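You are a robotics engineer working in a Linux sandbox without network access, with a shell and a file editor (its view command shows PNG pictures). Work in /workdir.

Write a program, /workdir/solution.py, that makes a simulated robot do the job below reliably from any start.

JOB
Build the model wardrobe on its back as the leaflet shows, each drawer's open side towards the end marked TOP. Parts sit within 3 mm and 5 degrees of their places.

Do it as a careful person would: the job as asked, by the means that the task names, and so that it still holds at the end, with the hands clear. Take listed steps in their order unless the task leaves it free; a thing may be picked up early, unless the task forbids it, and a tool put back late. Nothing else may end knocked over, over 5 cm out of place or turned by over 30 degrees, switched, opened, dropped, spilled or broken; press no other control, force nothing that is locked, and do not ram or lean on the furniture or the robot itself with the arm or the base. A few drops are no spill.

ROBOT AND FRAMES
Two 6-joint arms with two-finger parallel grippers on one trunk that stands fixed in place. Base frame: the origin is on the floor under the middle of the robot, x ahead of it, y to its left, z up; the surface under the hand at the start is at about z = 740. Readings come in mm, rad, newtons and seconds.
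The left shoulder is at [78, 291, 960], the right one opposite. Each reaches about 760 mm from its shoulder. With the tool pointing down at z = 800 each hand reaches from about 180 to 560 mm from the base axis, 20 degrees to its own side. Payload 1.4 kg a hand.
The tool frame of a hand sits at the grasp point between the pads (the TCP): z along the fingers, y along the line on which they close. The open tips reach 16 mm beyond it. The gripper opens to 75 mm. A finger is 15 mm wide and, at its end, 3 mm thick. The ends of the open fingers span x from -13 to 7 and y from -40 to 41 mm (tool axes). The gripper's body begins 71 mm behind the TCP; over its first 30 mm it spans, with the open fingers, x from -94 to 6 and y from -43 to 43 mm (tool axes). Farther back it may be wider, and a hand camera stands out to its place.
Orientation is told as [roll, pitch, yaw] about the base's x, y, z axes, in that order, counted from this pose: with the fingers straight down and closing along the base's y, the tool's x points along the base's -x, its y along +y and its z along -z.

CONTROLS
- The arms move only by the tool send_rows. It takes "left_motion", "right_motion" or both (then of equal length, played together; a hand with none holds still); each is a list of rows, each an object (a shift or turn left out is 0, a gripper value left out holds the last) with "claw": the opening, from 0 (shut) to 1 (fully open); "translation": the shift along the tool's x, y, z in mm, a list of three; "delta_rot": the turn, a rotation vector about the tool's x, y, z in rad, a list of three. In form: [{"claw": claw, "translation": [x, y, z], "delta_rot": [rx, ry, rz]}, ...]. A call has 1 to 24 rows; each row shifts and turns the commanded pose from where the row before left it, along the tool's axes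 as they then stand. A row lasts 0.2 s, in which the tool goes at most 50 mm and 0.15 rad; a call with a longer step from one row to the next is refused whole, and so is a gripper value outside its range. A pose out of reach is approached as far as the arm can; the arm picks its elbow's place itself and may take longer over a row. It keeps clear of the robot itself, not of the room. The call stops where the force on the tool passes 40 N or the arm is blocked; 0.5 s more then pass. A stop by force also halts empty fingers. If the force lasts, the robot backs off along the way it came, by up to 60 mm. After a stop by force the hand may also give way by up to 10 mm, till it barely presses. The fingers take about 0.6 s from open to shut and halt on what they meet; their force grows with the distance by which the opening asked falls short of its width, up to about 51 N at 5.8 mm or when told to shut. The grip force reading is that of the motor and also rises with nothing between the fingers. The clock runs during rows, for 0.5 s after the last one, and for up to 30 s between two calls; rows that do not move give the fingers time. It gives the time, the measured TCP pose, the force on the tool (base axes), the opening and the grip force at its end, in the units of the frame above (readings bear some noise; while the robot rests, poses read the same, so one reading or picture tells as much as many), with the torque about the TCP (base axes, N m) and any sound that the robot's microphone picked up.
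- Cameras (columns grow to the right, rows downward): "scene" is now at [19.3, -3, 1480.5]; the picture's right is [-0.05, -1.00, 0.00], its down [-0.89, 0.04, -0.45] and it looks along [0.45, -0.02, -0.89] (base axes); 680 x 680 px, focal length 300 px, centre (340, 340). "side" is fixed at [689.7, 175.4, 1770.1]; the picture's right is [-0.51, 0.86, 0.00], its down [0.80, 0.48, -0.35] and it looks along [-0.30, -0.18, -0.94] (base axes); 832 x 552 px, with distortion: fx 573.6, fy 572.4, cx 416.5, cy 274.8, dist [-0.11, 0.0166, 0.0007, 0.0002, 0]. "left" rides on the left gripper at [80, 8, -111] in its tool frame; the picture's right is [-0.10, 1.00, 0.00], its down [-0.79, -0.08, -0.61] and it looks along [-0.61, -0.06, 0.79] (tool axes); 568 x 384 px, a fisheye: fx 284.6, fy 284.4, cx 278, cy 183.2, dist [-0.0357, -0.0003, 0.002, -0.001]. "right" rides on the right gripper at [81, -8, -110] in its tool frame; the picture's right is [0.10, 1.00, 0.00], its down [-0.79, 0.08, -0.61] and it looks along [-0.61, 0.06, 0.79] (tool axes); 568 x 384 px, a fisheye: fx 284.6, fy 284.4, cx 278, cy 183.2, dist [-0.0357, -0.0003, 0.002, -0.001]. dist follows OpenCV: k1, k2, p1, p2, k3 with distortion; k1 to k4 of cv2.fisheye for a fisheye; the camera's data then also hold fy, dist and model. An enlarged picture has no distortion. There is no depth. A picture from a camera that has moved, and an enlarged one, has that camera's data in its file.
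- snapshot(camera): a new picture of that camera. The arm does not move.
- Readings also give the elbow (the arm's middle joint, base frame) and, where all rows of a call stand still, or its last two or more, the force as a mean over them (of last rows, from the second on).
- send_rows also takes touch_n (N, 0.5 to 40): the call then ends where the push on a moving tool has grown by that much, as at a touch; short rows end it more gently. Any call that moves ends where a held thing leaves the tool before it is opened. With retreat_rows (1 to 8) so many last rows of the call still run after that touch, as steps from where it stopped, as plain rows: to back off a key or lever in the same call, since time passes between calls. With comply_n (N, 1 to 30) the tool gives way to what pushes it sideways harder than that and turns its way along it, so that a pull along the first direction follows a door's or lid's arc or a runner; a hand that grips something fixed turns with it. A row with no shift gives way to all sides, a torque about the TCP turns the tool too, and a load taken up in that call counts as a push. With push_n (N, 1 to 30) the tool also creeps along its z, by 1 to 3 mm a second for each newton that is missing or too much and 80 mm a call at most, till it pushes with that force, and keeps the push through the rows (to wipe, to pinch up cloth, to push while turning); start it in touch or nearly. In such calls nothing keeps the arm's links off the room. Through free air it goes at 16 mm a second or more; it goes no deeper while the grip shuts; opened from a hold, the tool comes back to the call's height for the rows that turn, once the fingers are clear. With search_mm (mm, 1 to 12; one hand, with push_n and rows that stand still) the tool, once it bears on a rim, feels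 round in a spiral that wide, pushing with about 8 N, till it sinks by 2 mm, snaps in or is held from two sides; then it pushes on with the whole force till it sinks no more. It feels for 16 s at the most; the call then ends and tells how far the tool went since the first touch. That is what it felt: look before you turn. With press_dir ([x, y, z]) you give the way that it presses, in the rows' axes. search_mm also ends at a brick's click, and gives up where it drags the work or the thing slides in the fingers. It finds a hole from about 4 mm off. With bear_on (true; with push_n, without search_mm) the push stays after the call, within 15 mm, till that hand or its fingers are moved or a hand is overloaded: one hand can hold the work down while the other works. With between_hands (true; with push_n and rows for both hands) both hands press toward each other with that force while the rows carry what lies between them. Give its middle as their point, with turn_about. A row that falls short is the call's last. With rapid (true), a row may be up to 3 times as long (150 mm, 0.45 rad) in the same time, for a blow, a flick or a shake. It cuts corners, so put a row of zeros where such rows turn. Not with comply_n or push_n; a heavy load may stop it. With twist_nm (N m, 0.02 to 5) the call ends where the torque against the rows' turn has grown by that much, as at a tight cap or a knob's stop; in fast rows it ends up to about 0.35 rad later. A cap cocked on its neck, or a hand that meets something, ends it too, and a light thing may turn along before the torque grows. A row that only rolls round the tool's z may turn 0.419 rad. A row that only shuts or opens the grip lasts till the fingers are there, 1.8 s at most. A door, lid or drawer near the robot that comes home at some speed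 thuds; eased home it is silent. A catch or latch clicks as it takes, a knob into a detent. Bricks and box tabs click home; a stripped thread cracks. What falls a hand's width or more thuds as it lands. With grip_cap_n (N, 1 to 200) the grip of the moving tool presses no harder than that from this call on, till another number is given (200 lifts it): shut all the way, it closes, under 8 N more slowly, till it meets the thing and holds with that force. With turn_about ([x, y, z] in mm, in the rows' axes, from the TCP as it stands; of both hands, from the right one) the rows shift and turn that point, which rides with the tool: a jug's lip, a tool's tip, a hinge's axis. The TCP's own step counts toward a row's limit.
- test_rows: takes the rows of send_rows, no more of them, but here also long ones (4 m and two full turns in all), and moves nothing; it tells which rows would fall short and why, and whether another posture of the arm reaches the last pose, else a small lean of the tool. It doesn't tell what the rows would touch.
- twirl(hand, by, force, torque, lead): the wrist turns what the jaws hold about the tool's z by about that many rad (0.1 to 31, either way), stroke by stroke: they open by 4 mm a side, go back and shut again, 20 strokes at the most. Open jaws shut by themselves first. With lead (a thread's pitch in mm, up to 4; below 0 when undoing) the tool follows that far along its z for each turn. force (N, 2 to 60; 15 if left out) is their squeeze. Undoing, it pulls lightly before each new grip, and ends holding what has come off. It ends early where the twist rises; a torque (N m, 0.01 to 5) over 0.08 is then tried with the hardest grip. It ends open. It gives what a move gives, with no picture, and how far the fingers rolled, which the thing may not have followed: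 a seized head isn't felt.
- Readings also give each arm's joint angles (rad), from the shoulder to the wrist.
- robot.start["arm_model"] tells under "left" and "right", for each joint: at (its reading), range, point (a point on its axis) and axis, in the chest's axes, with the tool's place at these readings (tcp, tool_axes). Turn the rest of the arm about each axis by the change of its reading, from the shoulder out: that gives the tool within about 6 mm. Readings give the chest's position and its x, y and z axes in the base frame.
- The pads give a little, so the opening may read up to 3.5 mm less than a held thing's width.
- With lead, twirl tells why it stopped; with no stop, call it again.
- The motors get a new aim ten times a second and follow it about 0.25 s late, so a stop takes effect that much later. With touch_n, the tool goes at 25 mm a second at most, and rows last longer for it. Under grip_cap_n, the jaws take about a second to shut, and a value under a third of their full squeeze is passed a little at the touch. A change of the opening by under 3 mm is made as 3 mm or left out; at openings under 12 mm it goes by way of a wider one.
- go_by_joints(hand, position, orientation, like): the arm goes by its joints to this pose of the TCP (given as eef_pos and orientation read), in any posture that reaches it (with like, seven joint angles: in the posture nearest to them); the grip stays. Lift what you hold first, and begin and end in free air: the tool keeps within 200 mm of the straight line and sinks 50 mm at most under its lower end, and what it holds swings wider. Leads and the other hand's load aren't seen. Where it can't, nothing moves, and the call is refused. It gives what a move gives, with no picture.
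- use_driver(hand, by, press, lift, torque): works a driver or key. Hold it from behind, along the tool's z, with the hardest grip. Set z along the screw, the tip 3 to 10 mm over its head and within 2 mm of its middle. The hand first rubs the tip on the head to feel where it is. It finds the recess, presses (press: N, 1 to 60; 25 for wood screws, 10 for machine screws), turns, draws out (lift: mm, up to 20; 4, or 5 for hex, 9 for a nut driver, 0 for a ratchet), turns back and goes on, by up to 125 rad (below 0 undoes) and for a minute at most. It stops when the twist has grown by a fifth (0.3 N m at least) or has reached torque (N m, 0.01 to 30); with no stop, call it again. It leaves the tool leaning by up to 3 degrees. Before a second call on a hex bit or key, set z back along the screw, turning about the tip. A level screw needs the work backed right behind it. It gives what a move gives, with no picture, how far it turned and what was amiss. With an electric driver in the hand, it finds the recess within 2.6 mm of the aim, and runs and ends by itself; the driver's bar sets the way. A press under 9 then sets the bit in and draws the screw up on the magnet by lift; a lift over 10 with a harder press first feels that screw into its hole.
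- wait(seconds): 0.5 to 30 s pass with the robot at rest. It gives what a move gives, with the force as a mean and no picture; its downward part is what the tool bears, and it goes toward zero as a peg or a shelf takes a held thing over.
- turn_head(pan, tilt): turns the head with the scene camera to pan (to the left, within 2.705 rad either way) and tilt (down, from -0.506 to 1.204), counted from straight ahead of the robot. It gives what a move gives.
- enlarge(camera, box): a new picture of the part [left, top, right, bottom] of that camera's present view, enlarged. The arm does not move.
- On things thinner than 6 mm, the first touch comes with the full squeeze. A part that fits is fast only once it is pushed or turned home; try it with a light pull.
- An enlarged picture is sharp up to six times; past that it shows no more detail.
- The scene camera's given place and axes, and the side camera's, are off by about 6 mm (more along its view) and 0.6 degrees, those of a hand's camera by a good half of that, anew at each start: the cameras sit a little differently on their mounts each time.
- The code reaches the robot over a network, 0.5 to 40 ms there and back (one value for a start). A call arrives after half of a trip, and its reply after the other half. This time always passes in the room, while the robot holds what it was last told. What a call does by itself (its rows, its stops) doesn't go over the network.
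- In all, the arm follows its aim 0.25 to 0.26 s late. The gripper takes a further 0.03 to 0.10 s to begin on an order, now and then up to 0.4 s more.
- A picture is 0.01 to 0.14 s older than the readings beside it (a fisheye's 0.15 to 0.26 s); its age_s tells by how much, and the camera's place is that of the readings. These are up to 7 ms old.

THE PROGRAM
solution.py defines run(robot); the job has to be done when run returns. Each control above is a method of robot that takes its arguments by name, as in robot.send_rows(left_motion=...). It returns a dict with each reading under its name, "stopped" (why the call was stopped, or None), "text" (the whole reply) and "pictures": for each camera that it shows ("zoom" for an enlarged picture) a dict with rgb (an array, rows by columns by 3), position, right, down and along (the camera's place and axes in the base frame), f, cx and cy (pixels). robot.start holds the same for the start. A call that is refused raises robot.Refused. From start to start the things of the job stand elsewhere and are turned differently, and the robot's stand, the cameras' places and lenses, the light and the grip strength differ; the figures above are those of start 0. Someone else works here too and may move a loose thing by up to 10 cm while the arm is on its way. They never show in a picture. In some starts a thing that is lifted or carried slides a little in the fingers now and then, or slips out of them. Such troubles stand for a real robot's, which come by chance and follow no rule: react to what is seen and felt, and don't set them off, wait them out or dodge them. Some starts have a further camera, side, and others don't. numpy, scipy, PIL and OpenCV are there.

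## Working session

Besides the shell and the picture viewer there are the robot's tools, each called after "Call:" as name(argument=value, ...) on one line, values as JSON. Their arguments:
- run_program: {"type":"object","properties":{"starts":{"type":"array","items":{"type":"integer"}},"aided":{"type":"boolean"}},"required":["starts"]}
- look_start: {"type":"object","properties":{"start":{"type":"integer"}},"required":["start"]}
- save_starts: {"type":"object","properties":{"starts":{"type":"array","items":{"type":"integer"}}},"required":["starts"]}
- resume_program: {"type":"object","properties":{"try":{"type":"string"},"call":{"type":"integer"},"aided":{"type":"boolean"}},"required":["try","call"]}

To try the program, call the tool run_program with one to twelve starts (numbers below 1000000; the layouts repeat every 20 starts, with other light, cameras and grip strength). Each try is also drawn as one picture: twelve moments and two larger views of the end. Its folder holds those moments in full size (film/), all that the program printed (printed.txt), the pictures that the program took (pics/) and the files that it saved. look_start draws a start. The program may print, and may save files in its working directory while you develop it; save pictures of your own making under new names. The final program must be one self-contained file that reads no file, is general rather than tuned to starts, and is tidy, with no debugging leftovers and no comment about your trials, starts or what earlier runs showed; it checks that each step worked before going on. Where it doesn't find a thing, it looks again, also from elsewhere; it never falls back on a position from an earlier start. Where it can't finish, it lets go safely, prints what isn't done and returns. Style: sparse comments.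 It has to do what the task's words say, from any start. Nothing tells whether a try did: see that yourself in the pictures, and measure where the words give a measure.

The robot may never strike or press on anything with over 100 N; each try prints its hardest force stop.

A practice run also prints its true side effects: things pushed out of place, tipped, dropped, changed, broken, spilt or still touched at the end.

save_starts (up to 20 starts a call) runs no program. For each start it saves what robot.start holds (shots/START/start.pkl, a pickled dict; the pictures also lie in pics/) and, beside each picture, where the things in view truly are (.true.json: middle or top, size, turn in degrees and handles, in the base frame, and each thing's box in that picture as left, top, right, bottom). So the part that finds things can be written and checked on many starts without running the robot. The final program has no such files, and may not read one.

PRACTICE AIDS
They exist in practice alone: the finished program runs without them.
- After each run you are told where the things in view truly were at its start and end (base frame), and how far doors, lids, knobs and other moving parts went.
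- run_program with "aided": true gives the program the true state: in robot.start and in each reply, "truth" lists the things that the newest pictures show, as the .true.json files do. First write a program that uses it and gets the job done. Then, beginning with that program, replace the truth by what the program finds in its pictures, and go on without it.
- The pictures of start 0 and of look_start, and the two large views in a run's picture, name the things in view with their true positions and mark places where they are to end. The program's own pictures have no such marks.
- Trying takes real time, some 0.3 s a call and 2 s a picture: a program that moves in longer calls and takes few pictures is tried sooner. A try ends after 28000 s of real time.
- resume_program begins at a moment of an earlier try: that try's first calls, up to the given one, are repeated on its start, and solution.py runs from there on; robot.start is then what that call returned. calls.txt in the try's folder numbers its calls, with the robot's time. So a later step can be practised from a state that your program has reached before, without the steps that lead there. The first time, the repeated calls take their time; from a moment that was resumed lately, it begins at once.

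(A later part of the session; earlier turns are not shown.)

```bash
cd /workdir; cat src/f_bench.py
```

```text
# ---------------------------------------------------------------- the bench as the cameras see it

REGION = (170, 790, -620, 520)
KIT = ["left rack", "right rack", "back", "stand"] + ["door"] * 2 + ["drawer"] * 3
# For each kind of thing: the turns to try, the grid's pitch and how many candidates to check.
SEARCHES = {"left rack": ((-0.4, 0.4), 4, 3), "right rack": ((-0.4, 0.4), 4, 3), "back": ((-np.pi, np.pi), 3, 3),
            "stand": ((-0.5, 0.5), 2, 3), "door": ((-np.pi, np.pi), 3, 8), "drawer": ((0, np.pi), 2, 6)}

# How far a part strays from its expected pose as a rule, and how far to search when it isn't there.
Freedom = collections.namedtuple("Freedom", "play roam")
FIXED = Freedom(sigma((0.2, 0.2, 0.05), (0.01, 0.01, 0.05)), None)
LYING = Freedom(sigma((0.5, 0.5, 0.1), (0.02, 0.02, 0.2)), sigma((5, 5, 0.01), (0.01, 0.01, 2.5)))
IN_RACK = Freedom(sigma((2, 0.4, 0.2), (1, 0.1, 0.2)), sigma((6, 0.3, 0.1), (2, 0.05, 0.1)))
WOBBLY = Freedom(sigma((0.6, 0.4, 0.2), (1.0, 0.1, 0.2)), sigma((0.5, 0.3, 0.3), (6, 0.02, 0.1)))
FALLEN = Freedom(sigma(1, 1), sigma(3, 3))
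SEATED = Freedom(sigma((0.6, 0.5, 0.25), (0.6, 0.1, 0.25)), sigma((1, 0.5, 4), (1, 1.5, 0.3)))


def gripped(local):
    """Between the pads a part can slide along them, and turn about the line on which they close."""
    shut = np.abs(local[1, :3]) > 0.7
    return Freedom(sigma(np.where(shut, 0.15, 0.5), np.where(shut, 0.4, 0.2)),
                   sigma(np.where(shut, 0.3, 4), np.where(shut, 3, 0.3)))


def leaning(angle):
    """How a board stands in its groove when it leans by this angle."""
    foot = -np.sign(angle) * THICK / 2
    slid = np.sign(angle) * max((DECK - BED) * np.tan(abs(angle)) - (GROOVE - THICK / 2), 0)
    return pose((0, foot + slid, 0), (angle, 0, 0)) @ pose((0, -foot, 0))


class Part(Frame):
    """A body with the pose that it is expected near, and how far it may stray from that."""

    def __init__(self, name, local, parent=None):
        super().__init__(local, parent, SHAPES[name], name)
        self.length, self.width, self.height = self.shape.hull[1] - self.shape.hull[0]
        self.seat, self.freedom, self.home = local, IN_RACK if parent else LYING, (parent, local)
        self.place, self.step, self.facing_seen, self.tumbled = None, None, False, False
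        self.load = [Part(kind, flat(*at), self) for kind, *at in RACKED.get(name, [])]

    def error(self):
        return twist(inv(self.place) @ self.local)

    def expected(self):
        if self.freedom is WOBBLY:
            return self.place @ leaning(self.error()[3])
        if self.freedom is LYING:
            turn = self.local[:2, :3] @ self.seat[:2, :3].T
            shift = self.local[:2, 3] - self.seat[:2, 3]
            return moved(self.seat, np.r_[shift, 0, 0, 0, np.arctan2(turn[1, 0] - turn[0, 1], np.trace(turn))])
        return self.seat

    def rest(self, parent, freedom, seat=None):
        self.hang_on(parent)
        self.freedom, self.place = freedom, None
        self.local = self.seat = self.local if seat is None else seat

    def settle_in(self, back, place):
        self.rest(back, WOBBLY if self.name in SIDES else SEATED, place)
        self.place = place

    def seated(self):
        middle, error = (0, 0, self.height / 2), inv(self.place) @ self.local
        shift = (apply(error, middle) - middle) * [0.4 if self.name in BETWEEN else 1, 1, 1]
        return np.linalg.norm(shift) < 2.4 and np.linalg.norm(rotvec(error) * [self.name != "rail", 1, 1]) < 3 * DEG

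    def flip(self, axis):
        """Turn the model over about one of its own axes."""
        middle = block(self.name)[0]
        turn = pose(middle, np.pi * np.eye(3)[axis]) @ pose(-middle)
        self.local, self.seat = self.local @ turn, self.seat @ turn

    def corners(self):
        return apply(self.world, list(itertools.product(*self.shape.hull.T)))


class Bench:
    def __init__(self, robot):
        self.robot, self.rng = robot, np.random.default_rng(0)
        self.arms = [Arm(robot, side) for side in ("left", "right")]
        self.head = Frame(np.eye(4))
        self.eye = Frame(np.eye(4), self.head)
        self.plinth = Frame(np.eye(4), shape=PLINTH)
        self.parts, self.back, self.before = [], None, None
        self.missing = [Part(name, flat(0, 0, TABLE)) for name in KIT]

    def limbs(self, *but):
        return [b for arm in self.arms if arm not in but for b in [arm.hand] + arm.links]

    def bodies(self):
        return self.parts + [self.plinth] + self.limbs()

    def obstacles(self, *but):
        return [b for b in self.parts + [self.plinth] if b not in but]

    def build_corners(self, margin=0):
        spans = (-128 - margin, 128 + margin), (-115 - margin, 115 + margin), (10, 80)
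        return apply(self.back.world, list(itertools.product(*spans)))

    def face_table(self):
        self.robot.turn_head(pan=0.0, tilt=1.08)
        picture = self.robot.snapshot(camera="scene")["pictures"]["scene"]
        self.head.local = camera_pose(picture)
        self.whole = View(picture, self.eye)

    def overhead(self, points):
        """An enlarged picture from the head that shows the points."""
        uv = self.whole.project(points)
        side = int(np.clip(np.ptp(uv, axis=0).max() + 10, 114, 680))
        left, top = np.clip((uv.min(0) + uv.max(0) - side) / 2, 0, 680 - side).astype(int).tolist()
        picture = self.robot.enlarge(camera="scene", box=[left, top, left + side, top + side])["pictures"]["zoom"]
        self.head.local = camera_pose(picture)
        return View(picture, self.eye)

    def overview(self):
        return self.overhead(np.array(list(itertools.product(REGION[:2], REGION[2:], [TABLE]))))

    def tiles(self):
        ys = np.linspace(REGION[2], REGION[3], 4)
        return [self.overhead(np.array(list(itertools.product(xs, (y0 - 15, y1 + 15), (TABLE, TABLE + 70)))))
                for xs in ((REGION[0], 560), (440, REGION[1])) for y0, y1 in zip(ys, ys[1:])]

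    def in_view(self, views):
        def shows(view, part):
            uv = view.project(part.corners())
            return (uv.max(0) > 0).all() and (uv.min(0) < view.size).all()
        return [p for p in self.parts if any(shows(v, p) for v in views)]

    def adjust(self, views, loose=None, prior=None):
        """Fit all that the views show; loose widens the play of what may have moved."""
        wanted = self.in_view(views)
        spread = {p: p.freedom.play for p in wanted} | (loose or {})
        return Fit(views, wanted, self.bodies(), spread, {p: p.expected() for p in wanted} | (prior or {}))

    def hunt(self, views, frame, spread, reach=30):
        """Search for one frame by the edges that move with it."""
        wanted = [p for p in self.in_view(views) if any((frame in p.chain()) != (frame in v.frame.chain()) for v in views)]
        search(views, wanted, self.bodies(), {frame: spread}, self.rng, reach)

    def improve(self, fit, views, frame, spread, loose, prior, coarse=False):
        """Search for a frame, and keep the new fit if clearly more edges agree with it."""
        before = {f: f.local for f in fit.frames + [frame]}
        if coarse:
            self.hunt([v.halved() for v in views], frame, spread, 45)
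        self.hunt(views, frame, spread / (3 if coarse else 1), 40)
        trial = self.adjust(views, loose | {frame: spread / 2}, prior | {frame: frame.local})
        dev.log("      improve", frame.name, fit.worth(), trial.worth(), offset(before[frame], frame.local) * [1, 1, 1, 57, 57, 57])  # dev
        sunk = isinstance(frame, Part) and frame.place is not None and frame.error()[2] < -1.5
        if trial.worth() > fit.worth() + 12 and not sunk:
            if isinstance(frame, Part) and frame.freedom is not LYING and frame.freedom is not WOBBLY:
                frame.seat = frame.local
            prior[frame] = frame.expected() if isinstance(frame, Part) else frame.local
            return trial
        for f, T in before.items():
            f.local = T
        return fit

    def review(self, fit, views, loose, prior, suspects=()):
        """Search for the parts that don't show where they are expected."""
        for part in sorted(self.in_view(views), key=lambda p: len(p.chain())):
            share, found = fit.support(part)
            doubtful = share < (0.6 if part.freedom is SEATED else 0.8) and fit.tried(part) - found > 14
            if part.freedom.roam is not None and (part in suspects or doubtful):
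                fit = self.improve(fit, views, part, part.freedom.roam, loose, prior)
        return fit

    def observe(self, arm, points, suspects=(), learn=False):
        """Look with the head and the hand, and bring the hand and all that is in view up to date."""
        dev.before(self, arm, points, suspects, learn)  # dev
        views = top, own = self.overhead(points), arm.view()
        guess = arm.hand.local
        doubt = np.repeat(np.linalg.norm(arm.drift.predict(arm.read)[1].reshape(2, 3), axis=1) / 1.4, 3)
        loose, prior = {arm.hand: doubt * 1.5 if learn else sigma(1.2, 0.35)}, {arm.hand: guess}
        helpers = [a for a in self.arms if a is not arm and a.held and not a.parked]
        loose |= {a.hand: sigma(1.5, 0.4) for a in helpers}
        if doubt[0] > 3:
            self.hunt([own.halved()], arm.hand, doubt * 0.7, 45)
        if learn:
            self.hunt([own], arm.hand, sigma(1.8, 0.5))
        fit = self.adjust(views, loose, prior)
        if fit.support(view=own)[0] < 0.7:
            fit = self.improve(fit, views, arm.hand, sigma(1.8, 0.5), loose, prior)
        fit = self.review(fit, views, loose, prior, suspects)
        if fit.support(view=own)[0] < 0.6:
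            fit = self.review(self.improve(fit, views, arm.hand, np.maximum(doubt, sigma(5, 1.5)), loose, prior, True), views, loose, prior)
        share, found = fit.support(view=own)
        dev.observed(self, arm, fit, top, own, guess)  # dev
        if share < 0.55 or found < 25:
            arm.hand.local = guess
            raise Trouble("the hand camera's picture doesn't match the bench")
        if arm.held and np.abs(twist(inv(arm.held.seat) @ arm.held.local) / arm.held.freedom.play).max() > 2.5:
            arm.held.seat = arm.held.local
        arm.sighted(learn)
        for helper in helpers:
            helper.sighted(False)
        return fit

    def calibrate(self, arm):
        """Find where the camera sits on the hand, by the open fingers in its picture."""
        tips, mount = Frame(np.eye(4), arm.hand, FINGERTIPS), arm.eye.local
        view = arm.view()
        search([view], [tips], [tips], {arm.eye: sigma(2.5, 0.3)}, self.rng)
        fit = Fit([view], [tips], [tips], {arm.eye: sigma(3, 0.35)}, {arm.eye: mount})
        arm.calibrated = fit.support()[0] > 0.6
        dev.log("mount", arm.side, fit.support(), offset(mount, arm.eye.local))  # dev
        if not arm.calibrated:
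            arm.eye.local = mount

    def tint(self, views, part, points):
        """How yellow the part looks at some points of its own."""
        points, values = apply(part.world, points), []
        for view in views:
            uv = view.project(points)
            uv = uv[view.inside(uv) & ~hidden(view.frame.world[:3, 3], points, self.bodies())]
            _, green, blue = view.picture["rgb"][tuple(uv.round().astype(int).T[::-1])].astype(float).T
            values.extend((green - blue) / (green + blue + 1))
        return np.median(values) if values else np.nan

    def has_handle(self, views, part):
        """Whether a brass handle stands where the model has it."""
        top = part.height - HANDLES[part.name]
        y, reach = (-15, 22) if part.name == "door" else (0, 13)
        xs = np.linspace(-reach, reach, 7)
        handle = [(x, y + dy, part.height) for x in xs for dy in (-1.5, 1.5)]
        face = [(x * 2.4, dy, top) for x in xs[[0, 1, 5, 6]] for dy in (-10, 0, 10)]
        return self.tint(views, part, handle) > self.tint(views, part, face) + 0.06

    def shows(self, fit, views, part, share, whole=False):
        support, found = fit.support(None if whole else part)
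        return support > share and found > 20 and (part.name not in HANDLES or self.has_handle(views, part))

    def discover(self, views, root):
        """Put root where the views show it, at its present height and tilt, with all that hangs on it."""
        yaws, cell, tries = SEARCHES[root.name]
        group = [p for p in self.parts if root in p.chain()]
        others = [b for b in self.bodies() if b not in group]
        kept, best = root.local, None
        tall = root.name.endswith("rack")
        for T in Survey(views, REGION, others, cell).spot(root, group[tall:], tries, yaws):
            root.local = T
            spread = {root: sigma((3, 3, 0.3 if self.back else 4), (0.3, 0.3, 1.5))}
            search(views, group, self.bodies(), spread, self.rng, 14)
            fit = Fit(views, group, self.bodies(), spread)
            if self.shows(fit, views, root, best[0] if best else 0.55 if root.step is None else 0.8, True):
                best = fit.support()[0], root.local
        root.local = best[1] if best else kept
        dev.log("discover", root.name, best and best[0], root.local[:3, 3], heading(root.local) / DEG)  # dev
        return best is not None

    def is_near(self, views, part, spread):
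        """Whether the views show the part about where it is put."""
        self.hunt(views, part, spread, 45)
        if part.freedom is not LYING and part.freedom is not WOBBLY:
            part.seat = part.local
        fit = self.adjust(views, {part: spread})
        dev.log("near?", part.name, fit.support(part), part.local[:3, 3])  # dev
        return self.shows(fit, views, part, 0.78)

    def find(self, views, part):
        """Look for a thing in its place in the build, in its rack, and standing on the table."""
        if part.step is not None:
            part.settle_in(self.back, STEPS[part.step][1])
            if self.is_near(views, part, part.freedom.roam):
                return True
        if part.home[0]:
            part.rest(part.home[0], IN_RACK, part.home[1])
            if self.is_near(views, part, IN_RACK.roam * [3, 1, 1, 1, 1, 1]):
                return True
        part.rest(None, LYING, flat(0, 0, TABLE))
        return part.name in KIT and self.discover(views, part)

    def lose(self, part):
        self.parts.remove(part)
        self.missing.append(part)
        part.facing_seen = False

    def dropped(self):
        return [p for p in self.missing if p.step is not None]

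    def remember(self):
        """Keep a picture of the table, to tell later where a dropped part has landed."""
        self.before = self.overview(), {p: Frame(p.world, shape=p.shape) for p in self.parts}

    def rummage(self, part):
        picture, places = self.before
        return Rummage(picture, self.overview(), [places[p] for p in places if p is part] + self.limbs(), block(part.name)[1], self.rng)

    def lay(self, part, T):
        """Put a fallen part with the middle of its block at a pose."""
        roll = np.arctan2(-T[2, 1], T[2, 2]) * (part.name == "rail")
        part.rest(None, FALLEN, T @ pose(r=(roll, 0, 0)) @ pose(-block(part.name)[0]))

    def turn_over(self, views, part):
        """Flip the part's model if it clearly fits better so, or as well and upright; gives the fit and whether it did."""
        start, tries = (part.local, part.seat), []
        for axis in (None, 0, 1, 2):
            part.local, part.seat = start
            if axis is not None:
                part.flip(axis)
            fit = Fit(views, [part], self.bodies(), {part: part.freedom.play})
            upright = 4 * part.world[2, 2] * (part.name in REVERSIBLE)
            tries.append((fit.worth() + upright + 6 * (axis is None), fit, axis, part.local, part.seat))
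        dev.log("flips", part.name, [round(t[0]) for t in tries])  # dev
        _, fit, axis, part.local, part.seat = max(tries, key=lambda t: t[0])
        return fit, axis is not None

    def identify(self, views, part, guesses):
        """Take the guess that the views bear out best, and tell whether they do so well."""
        tries = []
        for T in guesses:
            self.lay(part, T)
            search(views, [part], self.bodies(), {part: sigma(1.5, 1.5)}, self.rng, 14)
            tries.append((self.turn_over(views, part)[0], part.local))
        fit, T = max(tries, key=lambda t: t[0].worth())
        part.rest(None, FALLEN, T)
        dev.log("identify", part.name, *["%.2f/%d" % fit.support(view=v) for v in views], twist(T) * [1, 1, 1, 57.3, 57.3, 57.3])  # dev
        [dev.shown(fit, v, k) for k, v in enumerate(views)]  # dev
        return all(fit.support(view=v)[0] > 0.6 and fit.support(view=v)[1] > 15 for v in views)

    def confirm(self, part):
        """Count a loose part as lost unless the head sees it where it should be."""
        views = [self.overhead(part.corners())]
        if not self.shows(self.review(self.adjust(views), views, {}, {}, [part]), views, part, 0.7):
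            self.lose(part)

    def take_stock(self, views):
        """Look in the views for every thing that is missing."""
        for part in list(self.missing):
            self.parts += [part] + part.load
            if not self.find(views, part):
                del self.parts[-1 - len(part.load):]
                continue
            self.missing.remove(part)
            if part.name == "back":
                self.back = part
                roots = {p: sigma((20, 20, 0.01), (0.002, 0.002, 5)) for p in self.parts if p.parent is None}
                self.adjust(views, roots | {self.eye: sigma(6, 0.6)})
            if part.name == "drawer" and part.place is None:
                self.tell_facing(views, part)
        self.adjust(views)
        for part in self.parts:
            if part.name in RACKED:
                part.rest(None, FIXED, part.expected())

    def find_build(self):
        """Bring the back panel's pose up to date; tells whether the head sees it."""
        views = [self.overhead(self.build_corners(25))]
        for spread in (1, 3, 10):
            self.hunt(views, self.back, sigma((spread, spread, 0.01), (0.01, 0.01, spread / 3)), 45)
            fit = self.adjust(views, {self.back: sigma((10, 10, 0.05), (0.02, 0.02, 3))})
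            if fit.support(self.back)[0] > 0.75:
                return True
        return self.discover(self.tiles(), self.back)

    def check_build(self):
        """Bring the built parts up to date from the head's view, and return those that are there."""
        views = [self.overhead(self.build_corners())]
        placed = [p for p in self.parts if p.place is not None]
        fit = self.review(self.adjust(views), views, {}, {}, [p for p in placed if p.name in SIDES])
        dev.shown(fit, views[0])  # dev
        dev.log("built", *["%.2f/%d" % fit.support(p) for p in placed])  # dev
        for part in placed:
            if fit.support(part)[0] < 0.35 and fit.tried(part) > 30:
                dev.log("GONE", part.name)  # dev
                self.lose(part)
        return [p for p in placed if p in self.parts]

    def tell_facing(self, views, drawer):
        """Turn a drawer's model so that it opens where the views show a dark inside; tells whether they settle it."""
        others = [b for b in self.bodies() if b is not drawer]
        for view, side in itertools.product(views, (1, -1)):
            eye = view.frame.world[:3, 3]
            points = apply(drawer.world, list(itertools.product(np.linspace(-30, 30, 13), [side * 18.3], np.linspace(8, 48, 8))))
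            uv = view.project(points)
            uv = uv[view.inside(uv) & ~hidden(eye, points, others)]
            if side * unit(eye - points.mean(0)) @ drawer.world[:3, 1] > 0.22 and len(uv) > 0.8 * len(points):
                dark, light = np.percentile(view.colours(uv).mean(1), (8, 92))
                dev.log("facing", side, dark / light)  # dev
                if not 0.62 < dark / light < 0.78:
                    if (dark / light < 0.7) != (side > 0):
                        drawer.flip(2)
                    return Fit(views, [drawer], self.bodies(), {drawer: drawer.freedom.play}).support()[0] > 0.7
        return False
```

```bash
cd /workdir; cat src/g_plan.py; cat dev/devtools.py
```

```text
# ---------------------------------------------------------------- grips and routes

CRUISE = TABLE + 106
WIDE, NARROW = 19, 11
Grip = collections.namedtuple("Grip", "arm tool width cost")


def opening(width, slack):
    return round(min(width + slack, OPEN))


def slack_for(part):
    return NARROW if part.freedom is FALLEN else WIDE


def leaned(tip, width, cost, leans):
    """Holds that have the fingertips at the frame tip, close along its y and come from its z."""
    found = []
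    for turn, lean in itertools.product((0, np.pi), leans):
        tool = pose(r=(0, 0, turn)) @ pose(r=(0, lean * DEG, 0)) @ DOWN
        ends = apply(tool, [(-4.5, 0, 16), (7, 0, 16), (-1, 0, 9)])
        tool[:3, 3] = -np.r_[ends[2, :2], ends[:2, 2].min()]
        found.append((tip @ tool, width, cost + (lean / 14) ** 2))
    return found


@functools.cache
def holds(name):
    """Tool poses in a part's frame by which it can be put in, each with the width gripped and a cost."""
    length, width, height = np.diff(SHAPES[name].hull, axis=0)[0]
    if name == "drawer":
        ways = [(flat(0, 0, height - 11.5, turn * ACROSS), 31.8 if turn else 7.5, 3.0 * turn) for turn in (0, 1)]
    elif name == "door":
        ways = [(flat(0, -14.65, height - 13), 7.5, 0.0)]
    else:
        tip = -3 if name == "rail" else height - (28 if height > 60 else 24)
        ways = [(flat(u, 0, tip), width, abs(u) / 18) for u in (0, -10, 10, -25, 25, -45, 45) if abs(u) < length / 4]
    return [hold for way in ways for hold in leaned(*way, range(-60, 61, 10))]


@functools.cache
def spare_holds(name):
    """Holds from every side, for a part that has fallen."""
    (middle, half), axes, found = block(name), np.eye(3), []
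    for run, shut, way in itertools.permutations(range(3)):
        if half[shut] < 35 and (name, shut) != ("drawer", 1):
            depths = (18, 10) if half[way] > 9 else (2 * half[way] - 0.8, 2 * half[way] - 2)
            places = np.unique(np.linspace(-1, 1, 9) * max(half[run] - 10, 0))
            for sign, u, k in itertools.product((-1, 1), places, (0, 1)):
                tip = pose(middle + u * axes[run] + sign * (half[way] - depths[k]) * axes[way])
                tip[:3, :3] = np.c_[np.cross(axes[shut], sign * axes[way]), axes[shut], sign * axes[way]]
                found += leaned(tip, 2 * half[shut], 1.5 * k + abs(u) / 25, range(-40, 41, 20))
    return found


def stance(part, tool):
    """How the part lies on level ground with the tool on top."""
    under = np.argmax(np.abs(tool[:3, 2]) * [1, 1, 1.9])
    down = np.eye(3)[under] * np.sign(tool[under, 2])
    T = pose(r=np.cross(UP, down) * ACROSS + [np.pi * (down[2] > 0), 0, 0])
    return shifted(T, -UP * apply(T, part.shape.hull)[:, 2].min())


def lifted(tool, lowest):
    """The tool raised until what lies lowest below it is at cruising height."""
    return shifted(tool, UP * max(CRUISE - lowest, 0))


def strain(arm, *tools):
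    """A cost for coming near the joints' limits."""
    room = min(arm.linkage.room(T) for T in tools)
    return np.inf if room < 0.1 else 12 * max(0.35 - room, 0)


def strain_at(grip, where, tilted=None):
    tool = where @ grip.tool
    return strain(grip.arm, tool, lifted(tool if tilted is None else tilted @ grip.tool, where[2, 3]))


def sweep(arm, A, B, early=0.0):
    """Poses from A to B that swing the wrist round the shoulder and turn the tool about the vertical."""
    link = arm.linkage
    a, b = link.angles(A), link.angles(B)
    D = B[:3, :3] @ A[:3, :3].T
    guess = b[0] + b[5] - a[0] - a[5]
    turn = guess + wrap(np.arctan2(D[1, 0] - D[0, 1], D[0, 0] + D[1, 1]) - guess)
    ends = [apply(T, link.wrist) - link.base for T in (A, B)]
    polar = np.array([(np.hypot(x, y), np.arctan2(y, x), z) for x, y, z in ends])
    count = int(max(np.linalg.norm(ends[1] - ends[0]) / 28, abs(turn) / 0.09, np.linalg.norm(rotvec(D)) / 0.09)) + 2
    path = []
    for s in ease(count):
        t = s + early * s * (1 - s)
        T = flat(0, 0, 0, turn * t) @ blend(A, flat(0, 0, 0, -turn) @ B, t)
        radius, swing, z = polar[0] + s * (polar[1] - polar[0])
        T[:3, 3] = link.base + [radius * np.cos(swing), radius * np.sin(swing), z] - T[:3, :3] @ link.wrist
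        path.append(T)
    return path


class Planner:
    def __init__(self, bench):
        self.bench = bench

    def room_for(self, grip, part, where, slack):
        """How clear the open hand is of everything when it holds the part at where."""
        points, margins = hand_skin(opening(grip.width, slack))
        points = apply(where @ grip.tool, points)
        ghost = Frame(where, shape=part.shape)
        free = clearance(points, margins, self.bench.obstacles(part), 6)
        return min(free, 4 + clearance(points, margins - 3, [ghost]), (points[:, 2] - margins).min() - TABLE + 4)

    def grips(self, part, places, slack, among=None):
        """The grips that work at one of the places, cheapest first, each with its best place."""
        among = among or [Grip(arm, *hold) for arm in self.bench.arms for hold in holds(part.name)]
        rated = [(grip.cost + strain_at(grip, *where), k, j) for k, grip in enumerate(among) for j, where in enumerate(places)]
        found = []
        for cost, k, j in sorted(r for r in rated if r[0] < np.inf):
            grip = among[k]
            if sum(g.arm is grip.arm and g.tool[:3, 1] @ grip.tool[:3, 1] > 0.9 for g, _ in found) < 8:
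                room = self.room_for(grip, part, places[j][0], slack)
                if room > 1:
                    found.append((grip._replace(cost=cost + (6 - room) / 2), places[j][0]))
        return sorted(found, key=lambda f: f[0].cost)

    def goals(self, part, place):
        """The poses in which the part may end, each with the pose in which it is tilted to go in."""
        back, dip = self.bench.back.world, np.sign(place[1, 3] - DIVIDER_Y) * (part.name in BETWEEN) * 15 / part.length
        ways = [place] + [place @ flat(0, 0, 0, np.pi)] * (part.name in REVERSIBLE)
        return [(back @ way, back @ moved(way, np.array([0, 0, 0, dip, 0, 0]))) for way in ways]

    def direct(self, part, place):
        """The cheapest grip that takes the part from where it is to its place."""
        goals, best = self.goals(part, place), None
        every = [Grip(arm, *hold) for arm in self.bench.arms for hold in holds(part.name)]
        rated = [(g.cost + strain_at(g, part.world) + strain_at(g, *goal), k, j)
                 for k, g in enumerate(every) for j, goal in enumerate(goals)]
        for cost, k, j in sorted(rated):
            if cost >= (best.cost if best else np.inf):
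                break
            grip = every[k]
            room = min(self.room_for(grip, part, part.world, slack_for(part)),
                       self.room_for(grip, part, goals[j][0], NARROW))
            if room > 1 and (best is None or cost + (6 - room) / 2 < best.cost):
                best = grip._replace(cost=cost + (6 - room) / 2)
        return best

    def rests(self, part, lying):
        """Sets of spots where the part might stand while the grip on it is changed: the back panel, then the table."""
        back, yaws = self.bench.back.world, np.arange(0, 360, 15) * DEG
        if part.name in WALLS and lying[2, 2] > 0.5:
            spots = [flat(x, y, DECK, a) for x in (-40, 0, 40) for y in (-40, 10, 50) for a in yaws]
            feet = [apply(T, [(s * part.length / 2, 0, 0) for s in (-0.6, 0.6)]) for T in spots]
            yield [back @ T for T, ends in zip(spots, feet)
                   if np.abs(ends[:, :2]).max() < 98 and np.abs(ends[:, 1] - DIVIDER_Y).min() > 12]
        spots = [flat(x, y, TABLE, a) @ lying for x in (255, 295, 380, 460) for y in range(-470, 471, 45) for a in yaws[::2]]
        yield [T for T in spots if np.abs(apply(T, part.shape.hull)[:, 0] - 380).max() < 175]

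    def via_rest(self, part, place, firsts):
        """The cheapest of the first grips with a spot from which a second grip reaches the place."""
        seconds = firsts if place is None else [g for g, _ in self.grips(part, self.goals(part, place), NARROW)]
        firsts, seconds, shell, best = few(firsts), few(seconds), skin([part.shape.hull], 12), None
        if not firsts or not seconds:
            return None
        for spots in self.rests(part, np.eye(4) if place is not None else stance(part, firsts[0].tool)):
            options = []
            for spot in spots:
                pair = [min((g.cost + strain_at(g, spot), k) for k, g in enumerate(gs)) for gs in (firsts, seconds)]
                options.append((pair[0][0] + pair[1][0], firsts[pair[0][1]], seconds[pair[1][1]], spot))
            for cost, first, second, spot in sorted(options, key=lambda o: o[0]):
                if cost >= (best[0] if best else np.inf):
                    break
                others = self.bench.obstacles(part, *[self.bench.back] * int(apply(spot, shell)[:, 2].min() > TABLE + 5))
                space = clearance(apply(spot, shell), np.zeros(len(shell)), others, 30)
                if space > 10 and min(self.room_for(g, part, spot, WIDE) for g in (first, second)) > 3:
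                    cost += (30 - space) / 10
                    best = min(best or (np.inf,), (cost, first, spot), key=lambda o: o[0])
            if best:
                return best

    def resting_spot(self, part, place, grip):
        plan = place is not None and upright(grip) and self.via_rest(part, place, [grip]) or self.via_rest(part, None, [grip])
        if not plan:
            raise Trouble(f"there is no room to set the {part.name} down")
        return plan[2]

    def meetings(self, part, first, second):
        """Poses in mid-air in which the two hands, each on its own side, hold the part from above."""
        level = Rotation.align_vectors([-UP], [first.tool[:3, 2] + second.tool[:3, 2] + 1e-3])[0].as_rotvec()
        shell = np.concatenate([skin([part.shape.hull], 99)] + [apply(g.tool, skin(WRIST, 99)) for g in (first, second)])
        wrists = [apply(g.tool, g.arm.linkage.wrist) * (1 if g.arm.side == "left" else -1) for g in (first, second)]
        for tilt, yaw in itertools.product((0, -20, -40, 20), range(0, 360, 15)):
            T = pose(r=(0, tilt * DEG, 0)) @ flat(0, 0, 0, yaw * DEG) @ pose(r=level)
            T[:3, 3] = -apply(T, (first.tool + second.tool)[:3, 3] / 2) * [1, 1, 0] + UP * (CRUISE + 15 - apply(T, shell)[:, 2].min())
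            if T[1, :3] @ sum(wrists) > 110:
                yield from (shifted(T, (x, y, 0)) for x in (300, 370) for y in (0, -90, 90))

    def hand_over(self, part, place, grip):
        """The cheapest way to pass the part to the other hand, as the cost, that hand's grip and the part's pose."""
        other, goals = next(a for a in self.bench.arms if a is not grip.arm), self.goals(part, place)
        offers = [Grip(other, *hold) for hold in holds(part.name)]
        offers = [g._replace(cost=g.cost + min(6, *[strain_at(g, *goal) for goal in goals])) for g in offers]
        giver = [Frame(grip.tool, shape=hand_shape(opening(grip.width, slack))) for slack in (0, NARROW)]
        best = None
        for offer in sorted(offers, key=lambda g: g.cost):
            if best and offer.cost >= best[0]:
                break
            points, margins = hand_skin(opening(offer.width, WIDE))
            points = apply(offer.tool, points)
            if clearance(points, margins, giver) > 4 and clearance(points, margins, [Frame(np.eye(4), shape=part.shape)]) > -3:
                for where in self.meetings(part, grip, offer):
                    tools = where @ offer.tool, shifted(where @ offer.tool, 65 * where[:3, 2])
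                    cost = offer.cost + strain(other, *tools) + strain(grip.arm, where @ grip.tool, where @ grip.tool @ pose((0, 0, -60)))
                    if cost < (best[0] if best else np.inf):
                        best = cost, offer, where
        return best

    def rescue(self, part, place):
        """A grip on a fallen part with which it can be stood up or passed to the other hand."""
        spare = [Grip(arm, *hold) for arm in self.bench.arms for hold in spare_holds(part.name) + holds(part.name)]
        spare = [g for g in spare if (part.world @ g.tool)[2, 2] < -0.45]
        best = None
        for grip, _ in spare and self.grips(part, [[part.world]], NARROW, spare):
            if best and grip.cost + 3 >= best.cost:
                break
            plan = upright(grip) and self.via_rest(part, None, [grip._replace(cost=0)]) or self.hand_over(part, place, grip)
            if plan and (not best or grip.cost + plan[0] < best.cost):
                best = grip._replace(cost=grip.cost + plan[0])
        return best

    def first_grip(self, part, place):
        direct = self.direct(part, place)
        if direct and direct.cost < 9:
            return direct
        staged = self.via_rest(part, place, [g for g, _ in self.grips(part, [[part.world]], slack_for(part))])
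        if staged and (not direct or staged[0] + 5 < direct.cost):
            return staged[1]._replace(cost=staged[0] + 5)
        return direct or self.rescue(part, place)

    def route(self, arm, goal):
        """A path up, across and down that keeps the hand and its load clear."""
        start, part = arm.hand.local, arm.held
        points, margins = hand_skin(round(arm.gap))
        if part:
            shell = apply(part.local, skin([part.shape.hull], 15))
            points, margins = np.r_[points, shell], np.r_[margins, np.full(len(shell), 9.0)]
        others, best = self.bench.obstacles(part) + self.bench.limbs(arm), None
        ends = [lifted(T, apply(T, points)[:, 2].min()) for T in (start, goal)]
        for rise, early in itertools.product(((0, 0), (70, 0), (0, 70), (70, 70)), (0, -1, 1)):
            A, B = (shifted(T, UP * h) for T, h in zip(ends, rise))
            across = sweep(arm, A, B, early)
            reach = min(arm.linkage.room(T) for T in [A] + across) - min(arm.linkage.room(start), 0)
            free = min(clearance(apply(T, points), margins, others, 3) for T in across[:-1])
            worth = min(free, 100 * reach + 5)
            if best is None or worth > best[0]:
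                best = worth, free, [start] + straight(start, A) + across + straight(B, goal)
            if worth >= 3:
                break
        if best[1] < -6:
            raise Trouble("there is no clear way for the hand")
        return best[2]


def upright(grip):
    """Whether the part can be stood up in this grip."""
    return grip.tool[2, 2] < -0.45 and abs(grip.tool[2, 1]) < 0.3


def few(grips):
    """The three cheapest grips of each hand and way round."""
    kept = []
    for grip in grips:
        if sum(g.arm is grip.arm and g.tool[:3, 1] @ grip.tool[:3, 1] > 0.9 for g in kept) < 3:
            kept.append(grip)
    return kept


import os, pickle, time
np.set_printoptions(suppress=True, precision=2, linewidth=220, legacy="1.25")
class Dev:
    def __init__(s): s.f=None; s.n=0; s.t0=time.time(); s.calls=0; s.save=True; s.zooms=0; s.miss=np.zeros(6); s.opts={}
    def log(s,*a):
        if s.f is None: s.f=open('log.txt','a',buffering=1)
        print('%4d %4.0f %3.0f'%(s.calls,time.time()-s.t0,time.process_time()),*[round(float(x),2) if isinstance(x,(float,np.floating)) else np.round(x,2) if isinstance(x,tuple) else x for x in a],file=s.f)
    def draw(s,view,fit):
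        im=view.picture['rgb'][:,:,::-1].copy()
        for p in fit.probes:
            if p.view is view:
                shift=p.linearise([])[0]; miss,worth=p.match(shift,1.0)
                for uv,m,w in zip(p.uv+shift[:,None]*p.normal,miss,worth):
                    cv2.circle(im,tuple(np.round(uv*16).astype(int)),14,(0,255,0) if abs(m)<1 and w>0.1 else (0,0,255),-1,cv2.LINE_AA,4)
        return cv2.resize(im,(im.shape[1]*680//im.shape[0],680))
    def before(s,bench,arm,points,suspects,learn):
        s.held=arm.held.local if arm.held else None
        if s.save: s.dump((bench,arm,points,suspects,learn,s.zooms),'st%04d.pkl'%(s.calls+2),True)
    def moved(s,arm,target):
        s.miss=offset(target,arm.read)*[1,1,1,57.3,57.3,57.3]
    def observed(s,bench,arm,fit,top,own,guess):
        d=offset(guess,arm.hand.local)*[1,1,1,57.3,57.3,57.3]
        s.log('   obs top %.2f/%d own %.2f/%d'%(*fit.support(view=top),*fit.support(view=own)),'held %.2f/%d'%fit.support(arm.held) if arm.held else '','dh',d.round(1),(twist(inv(s.held)@arm.held.local)*[1,1,1,57.3,57.3,57.3]).round(1) if arm.held else '','motor',s.miss.round(1))
        if s.save: cv2.imwrite('o%04d.jpg'%s.calls,np.hstack([s.draw(top,fit),s.draw(own,fit)]),[cv2.IMWRITE_JPEG_QUALITY,80])
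    def shown(s,fit,view,k=''):
        if s.save: cv2.imwrite('i%04d%s.jpg'%(s.calls,k),s.draw(view,fit),[cv2.IMWRITE_JPEG_QUALITY,80])
    def dump(s,what,path,light=False):
        class P(pickle.Pickler):
            def persistent_id(_,o):
                if isinstance(o,Counted): return 'robot'
                if light and isinstance(o,View): return 'robot'
                if isinstance(o,Freedom):
                    for k,v in globals().items():
                        if o is v and k.isupper(): return k
                if isinstance(o,Shape):
                    for k,v in SHAPES.items():
                        if v is o: return 'S'+k
                if isinstance(o,type) and globals().get(o.__name__) is o and o.__module__==Dev.__module__: return o.__name__
        with open(path,'wb') as f: P(f).dump(what)
    def checkpoint(s,job,tag):
        s.dump(job,'ck%04d.pkl'%s.calls); s.log('CHECKPOINT',tag)
    def load(s,path,robot):
        class U(pickle.Unpickler):
            def persistent_load(_,k): return robot if k=='robot' else globals()[k] if k in globals() else SHAPES[k[1:]]
        job=U(open(path,'rb')).load()
        return job
dev=Dev()
class Counted:
    def __init__(s,robot): s._r=robot; s.start=robot.start; s.Refused=robot.Refused
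    def __getattr__(s,k):
        f=getattr(s._r,k)
        def call(**kw):
            dev.calls+=1; dev.zooms+=k=='enlarge'; r=f(**kw); s.last=r
            if r.get('stopped'): dev.log('STOPPED',r['stopped'])
            snd=[l for l in r.get('text','').split('\n') if 'sound' in l.lower() or 'hear' in l.lower()]
            if snd: dev.log('SOUND',snd)
            return r
        return call
_run=run
def run(robot):
    import traceback,json
    import resource,signal
    def late(*a): print('WATCHDOG'); dev.log('WATCHDOG',''.join(traceback.format_stack()[-6:])); os._exit(0)
    signal.signal(signal.SIGALRM,late); signal.alarm(json.load(open('/workdir/dev/cfg.json')).get('limit',3000))
    resource.setrlimit(resource.RLIMIT_DATA,(int(1.0e9),)*2)
    robot=Counted(robot); cfg=json.load(open('/workdir/dev/cfg.json')); dev.opts=cfg
    try:
        if cfg.get('resume') and robot.start['time']>1:
            dev.calls=int(cfg['resume'][-8:-4]); job=dev.load(cfg['resume'],robot); job.build(); job.finish()
        else: _run(robot)
    except BaseException as e:
        dev.log(traceback.format_exc()); print('CRASH',repr(e)[:300])
    dev.log('END rss',resource.getrusage(0).ru_maxrss//1000)
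```

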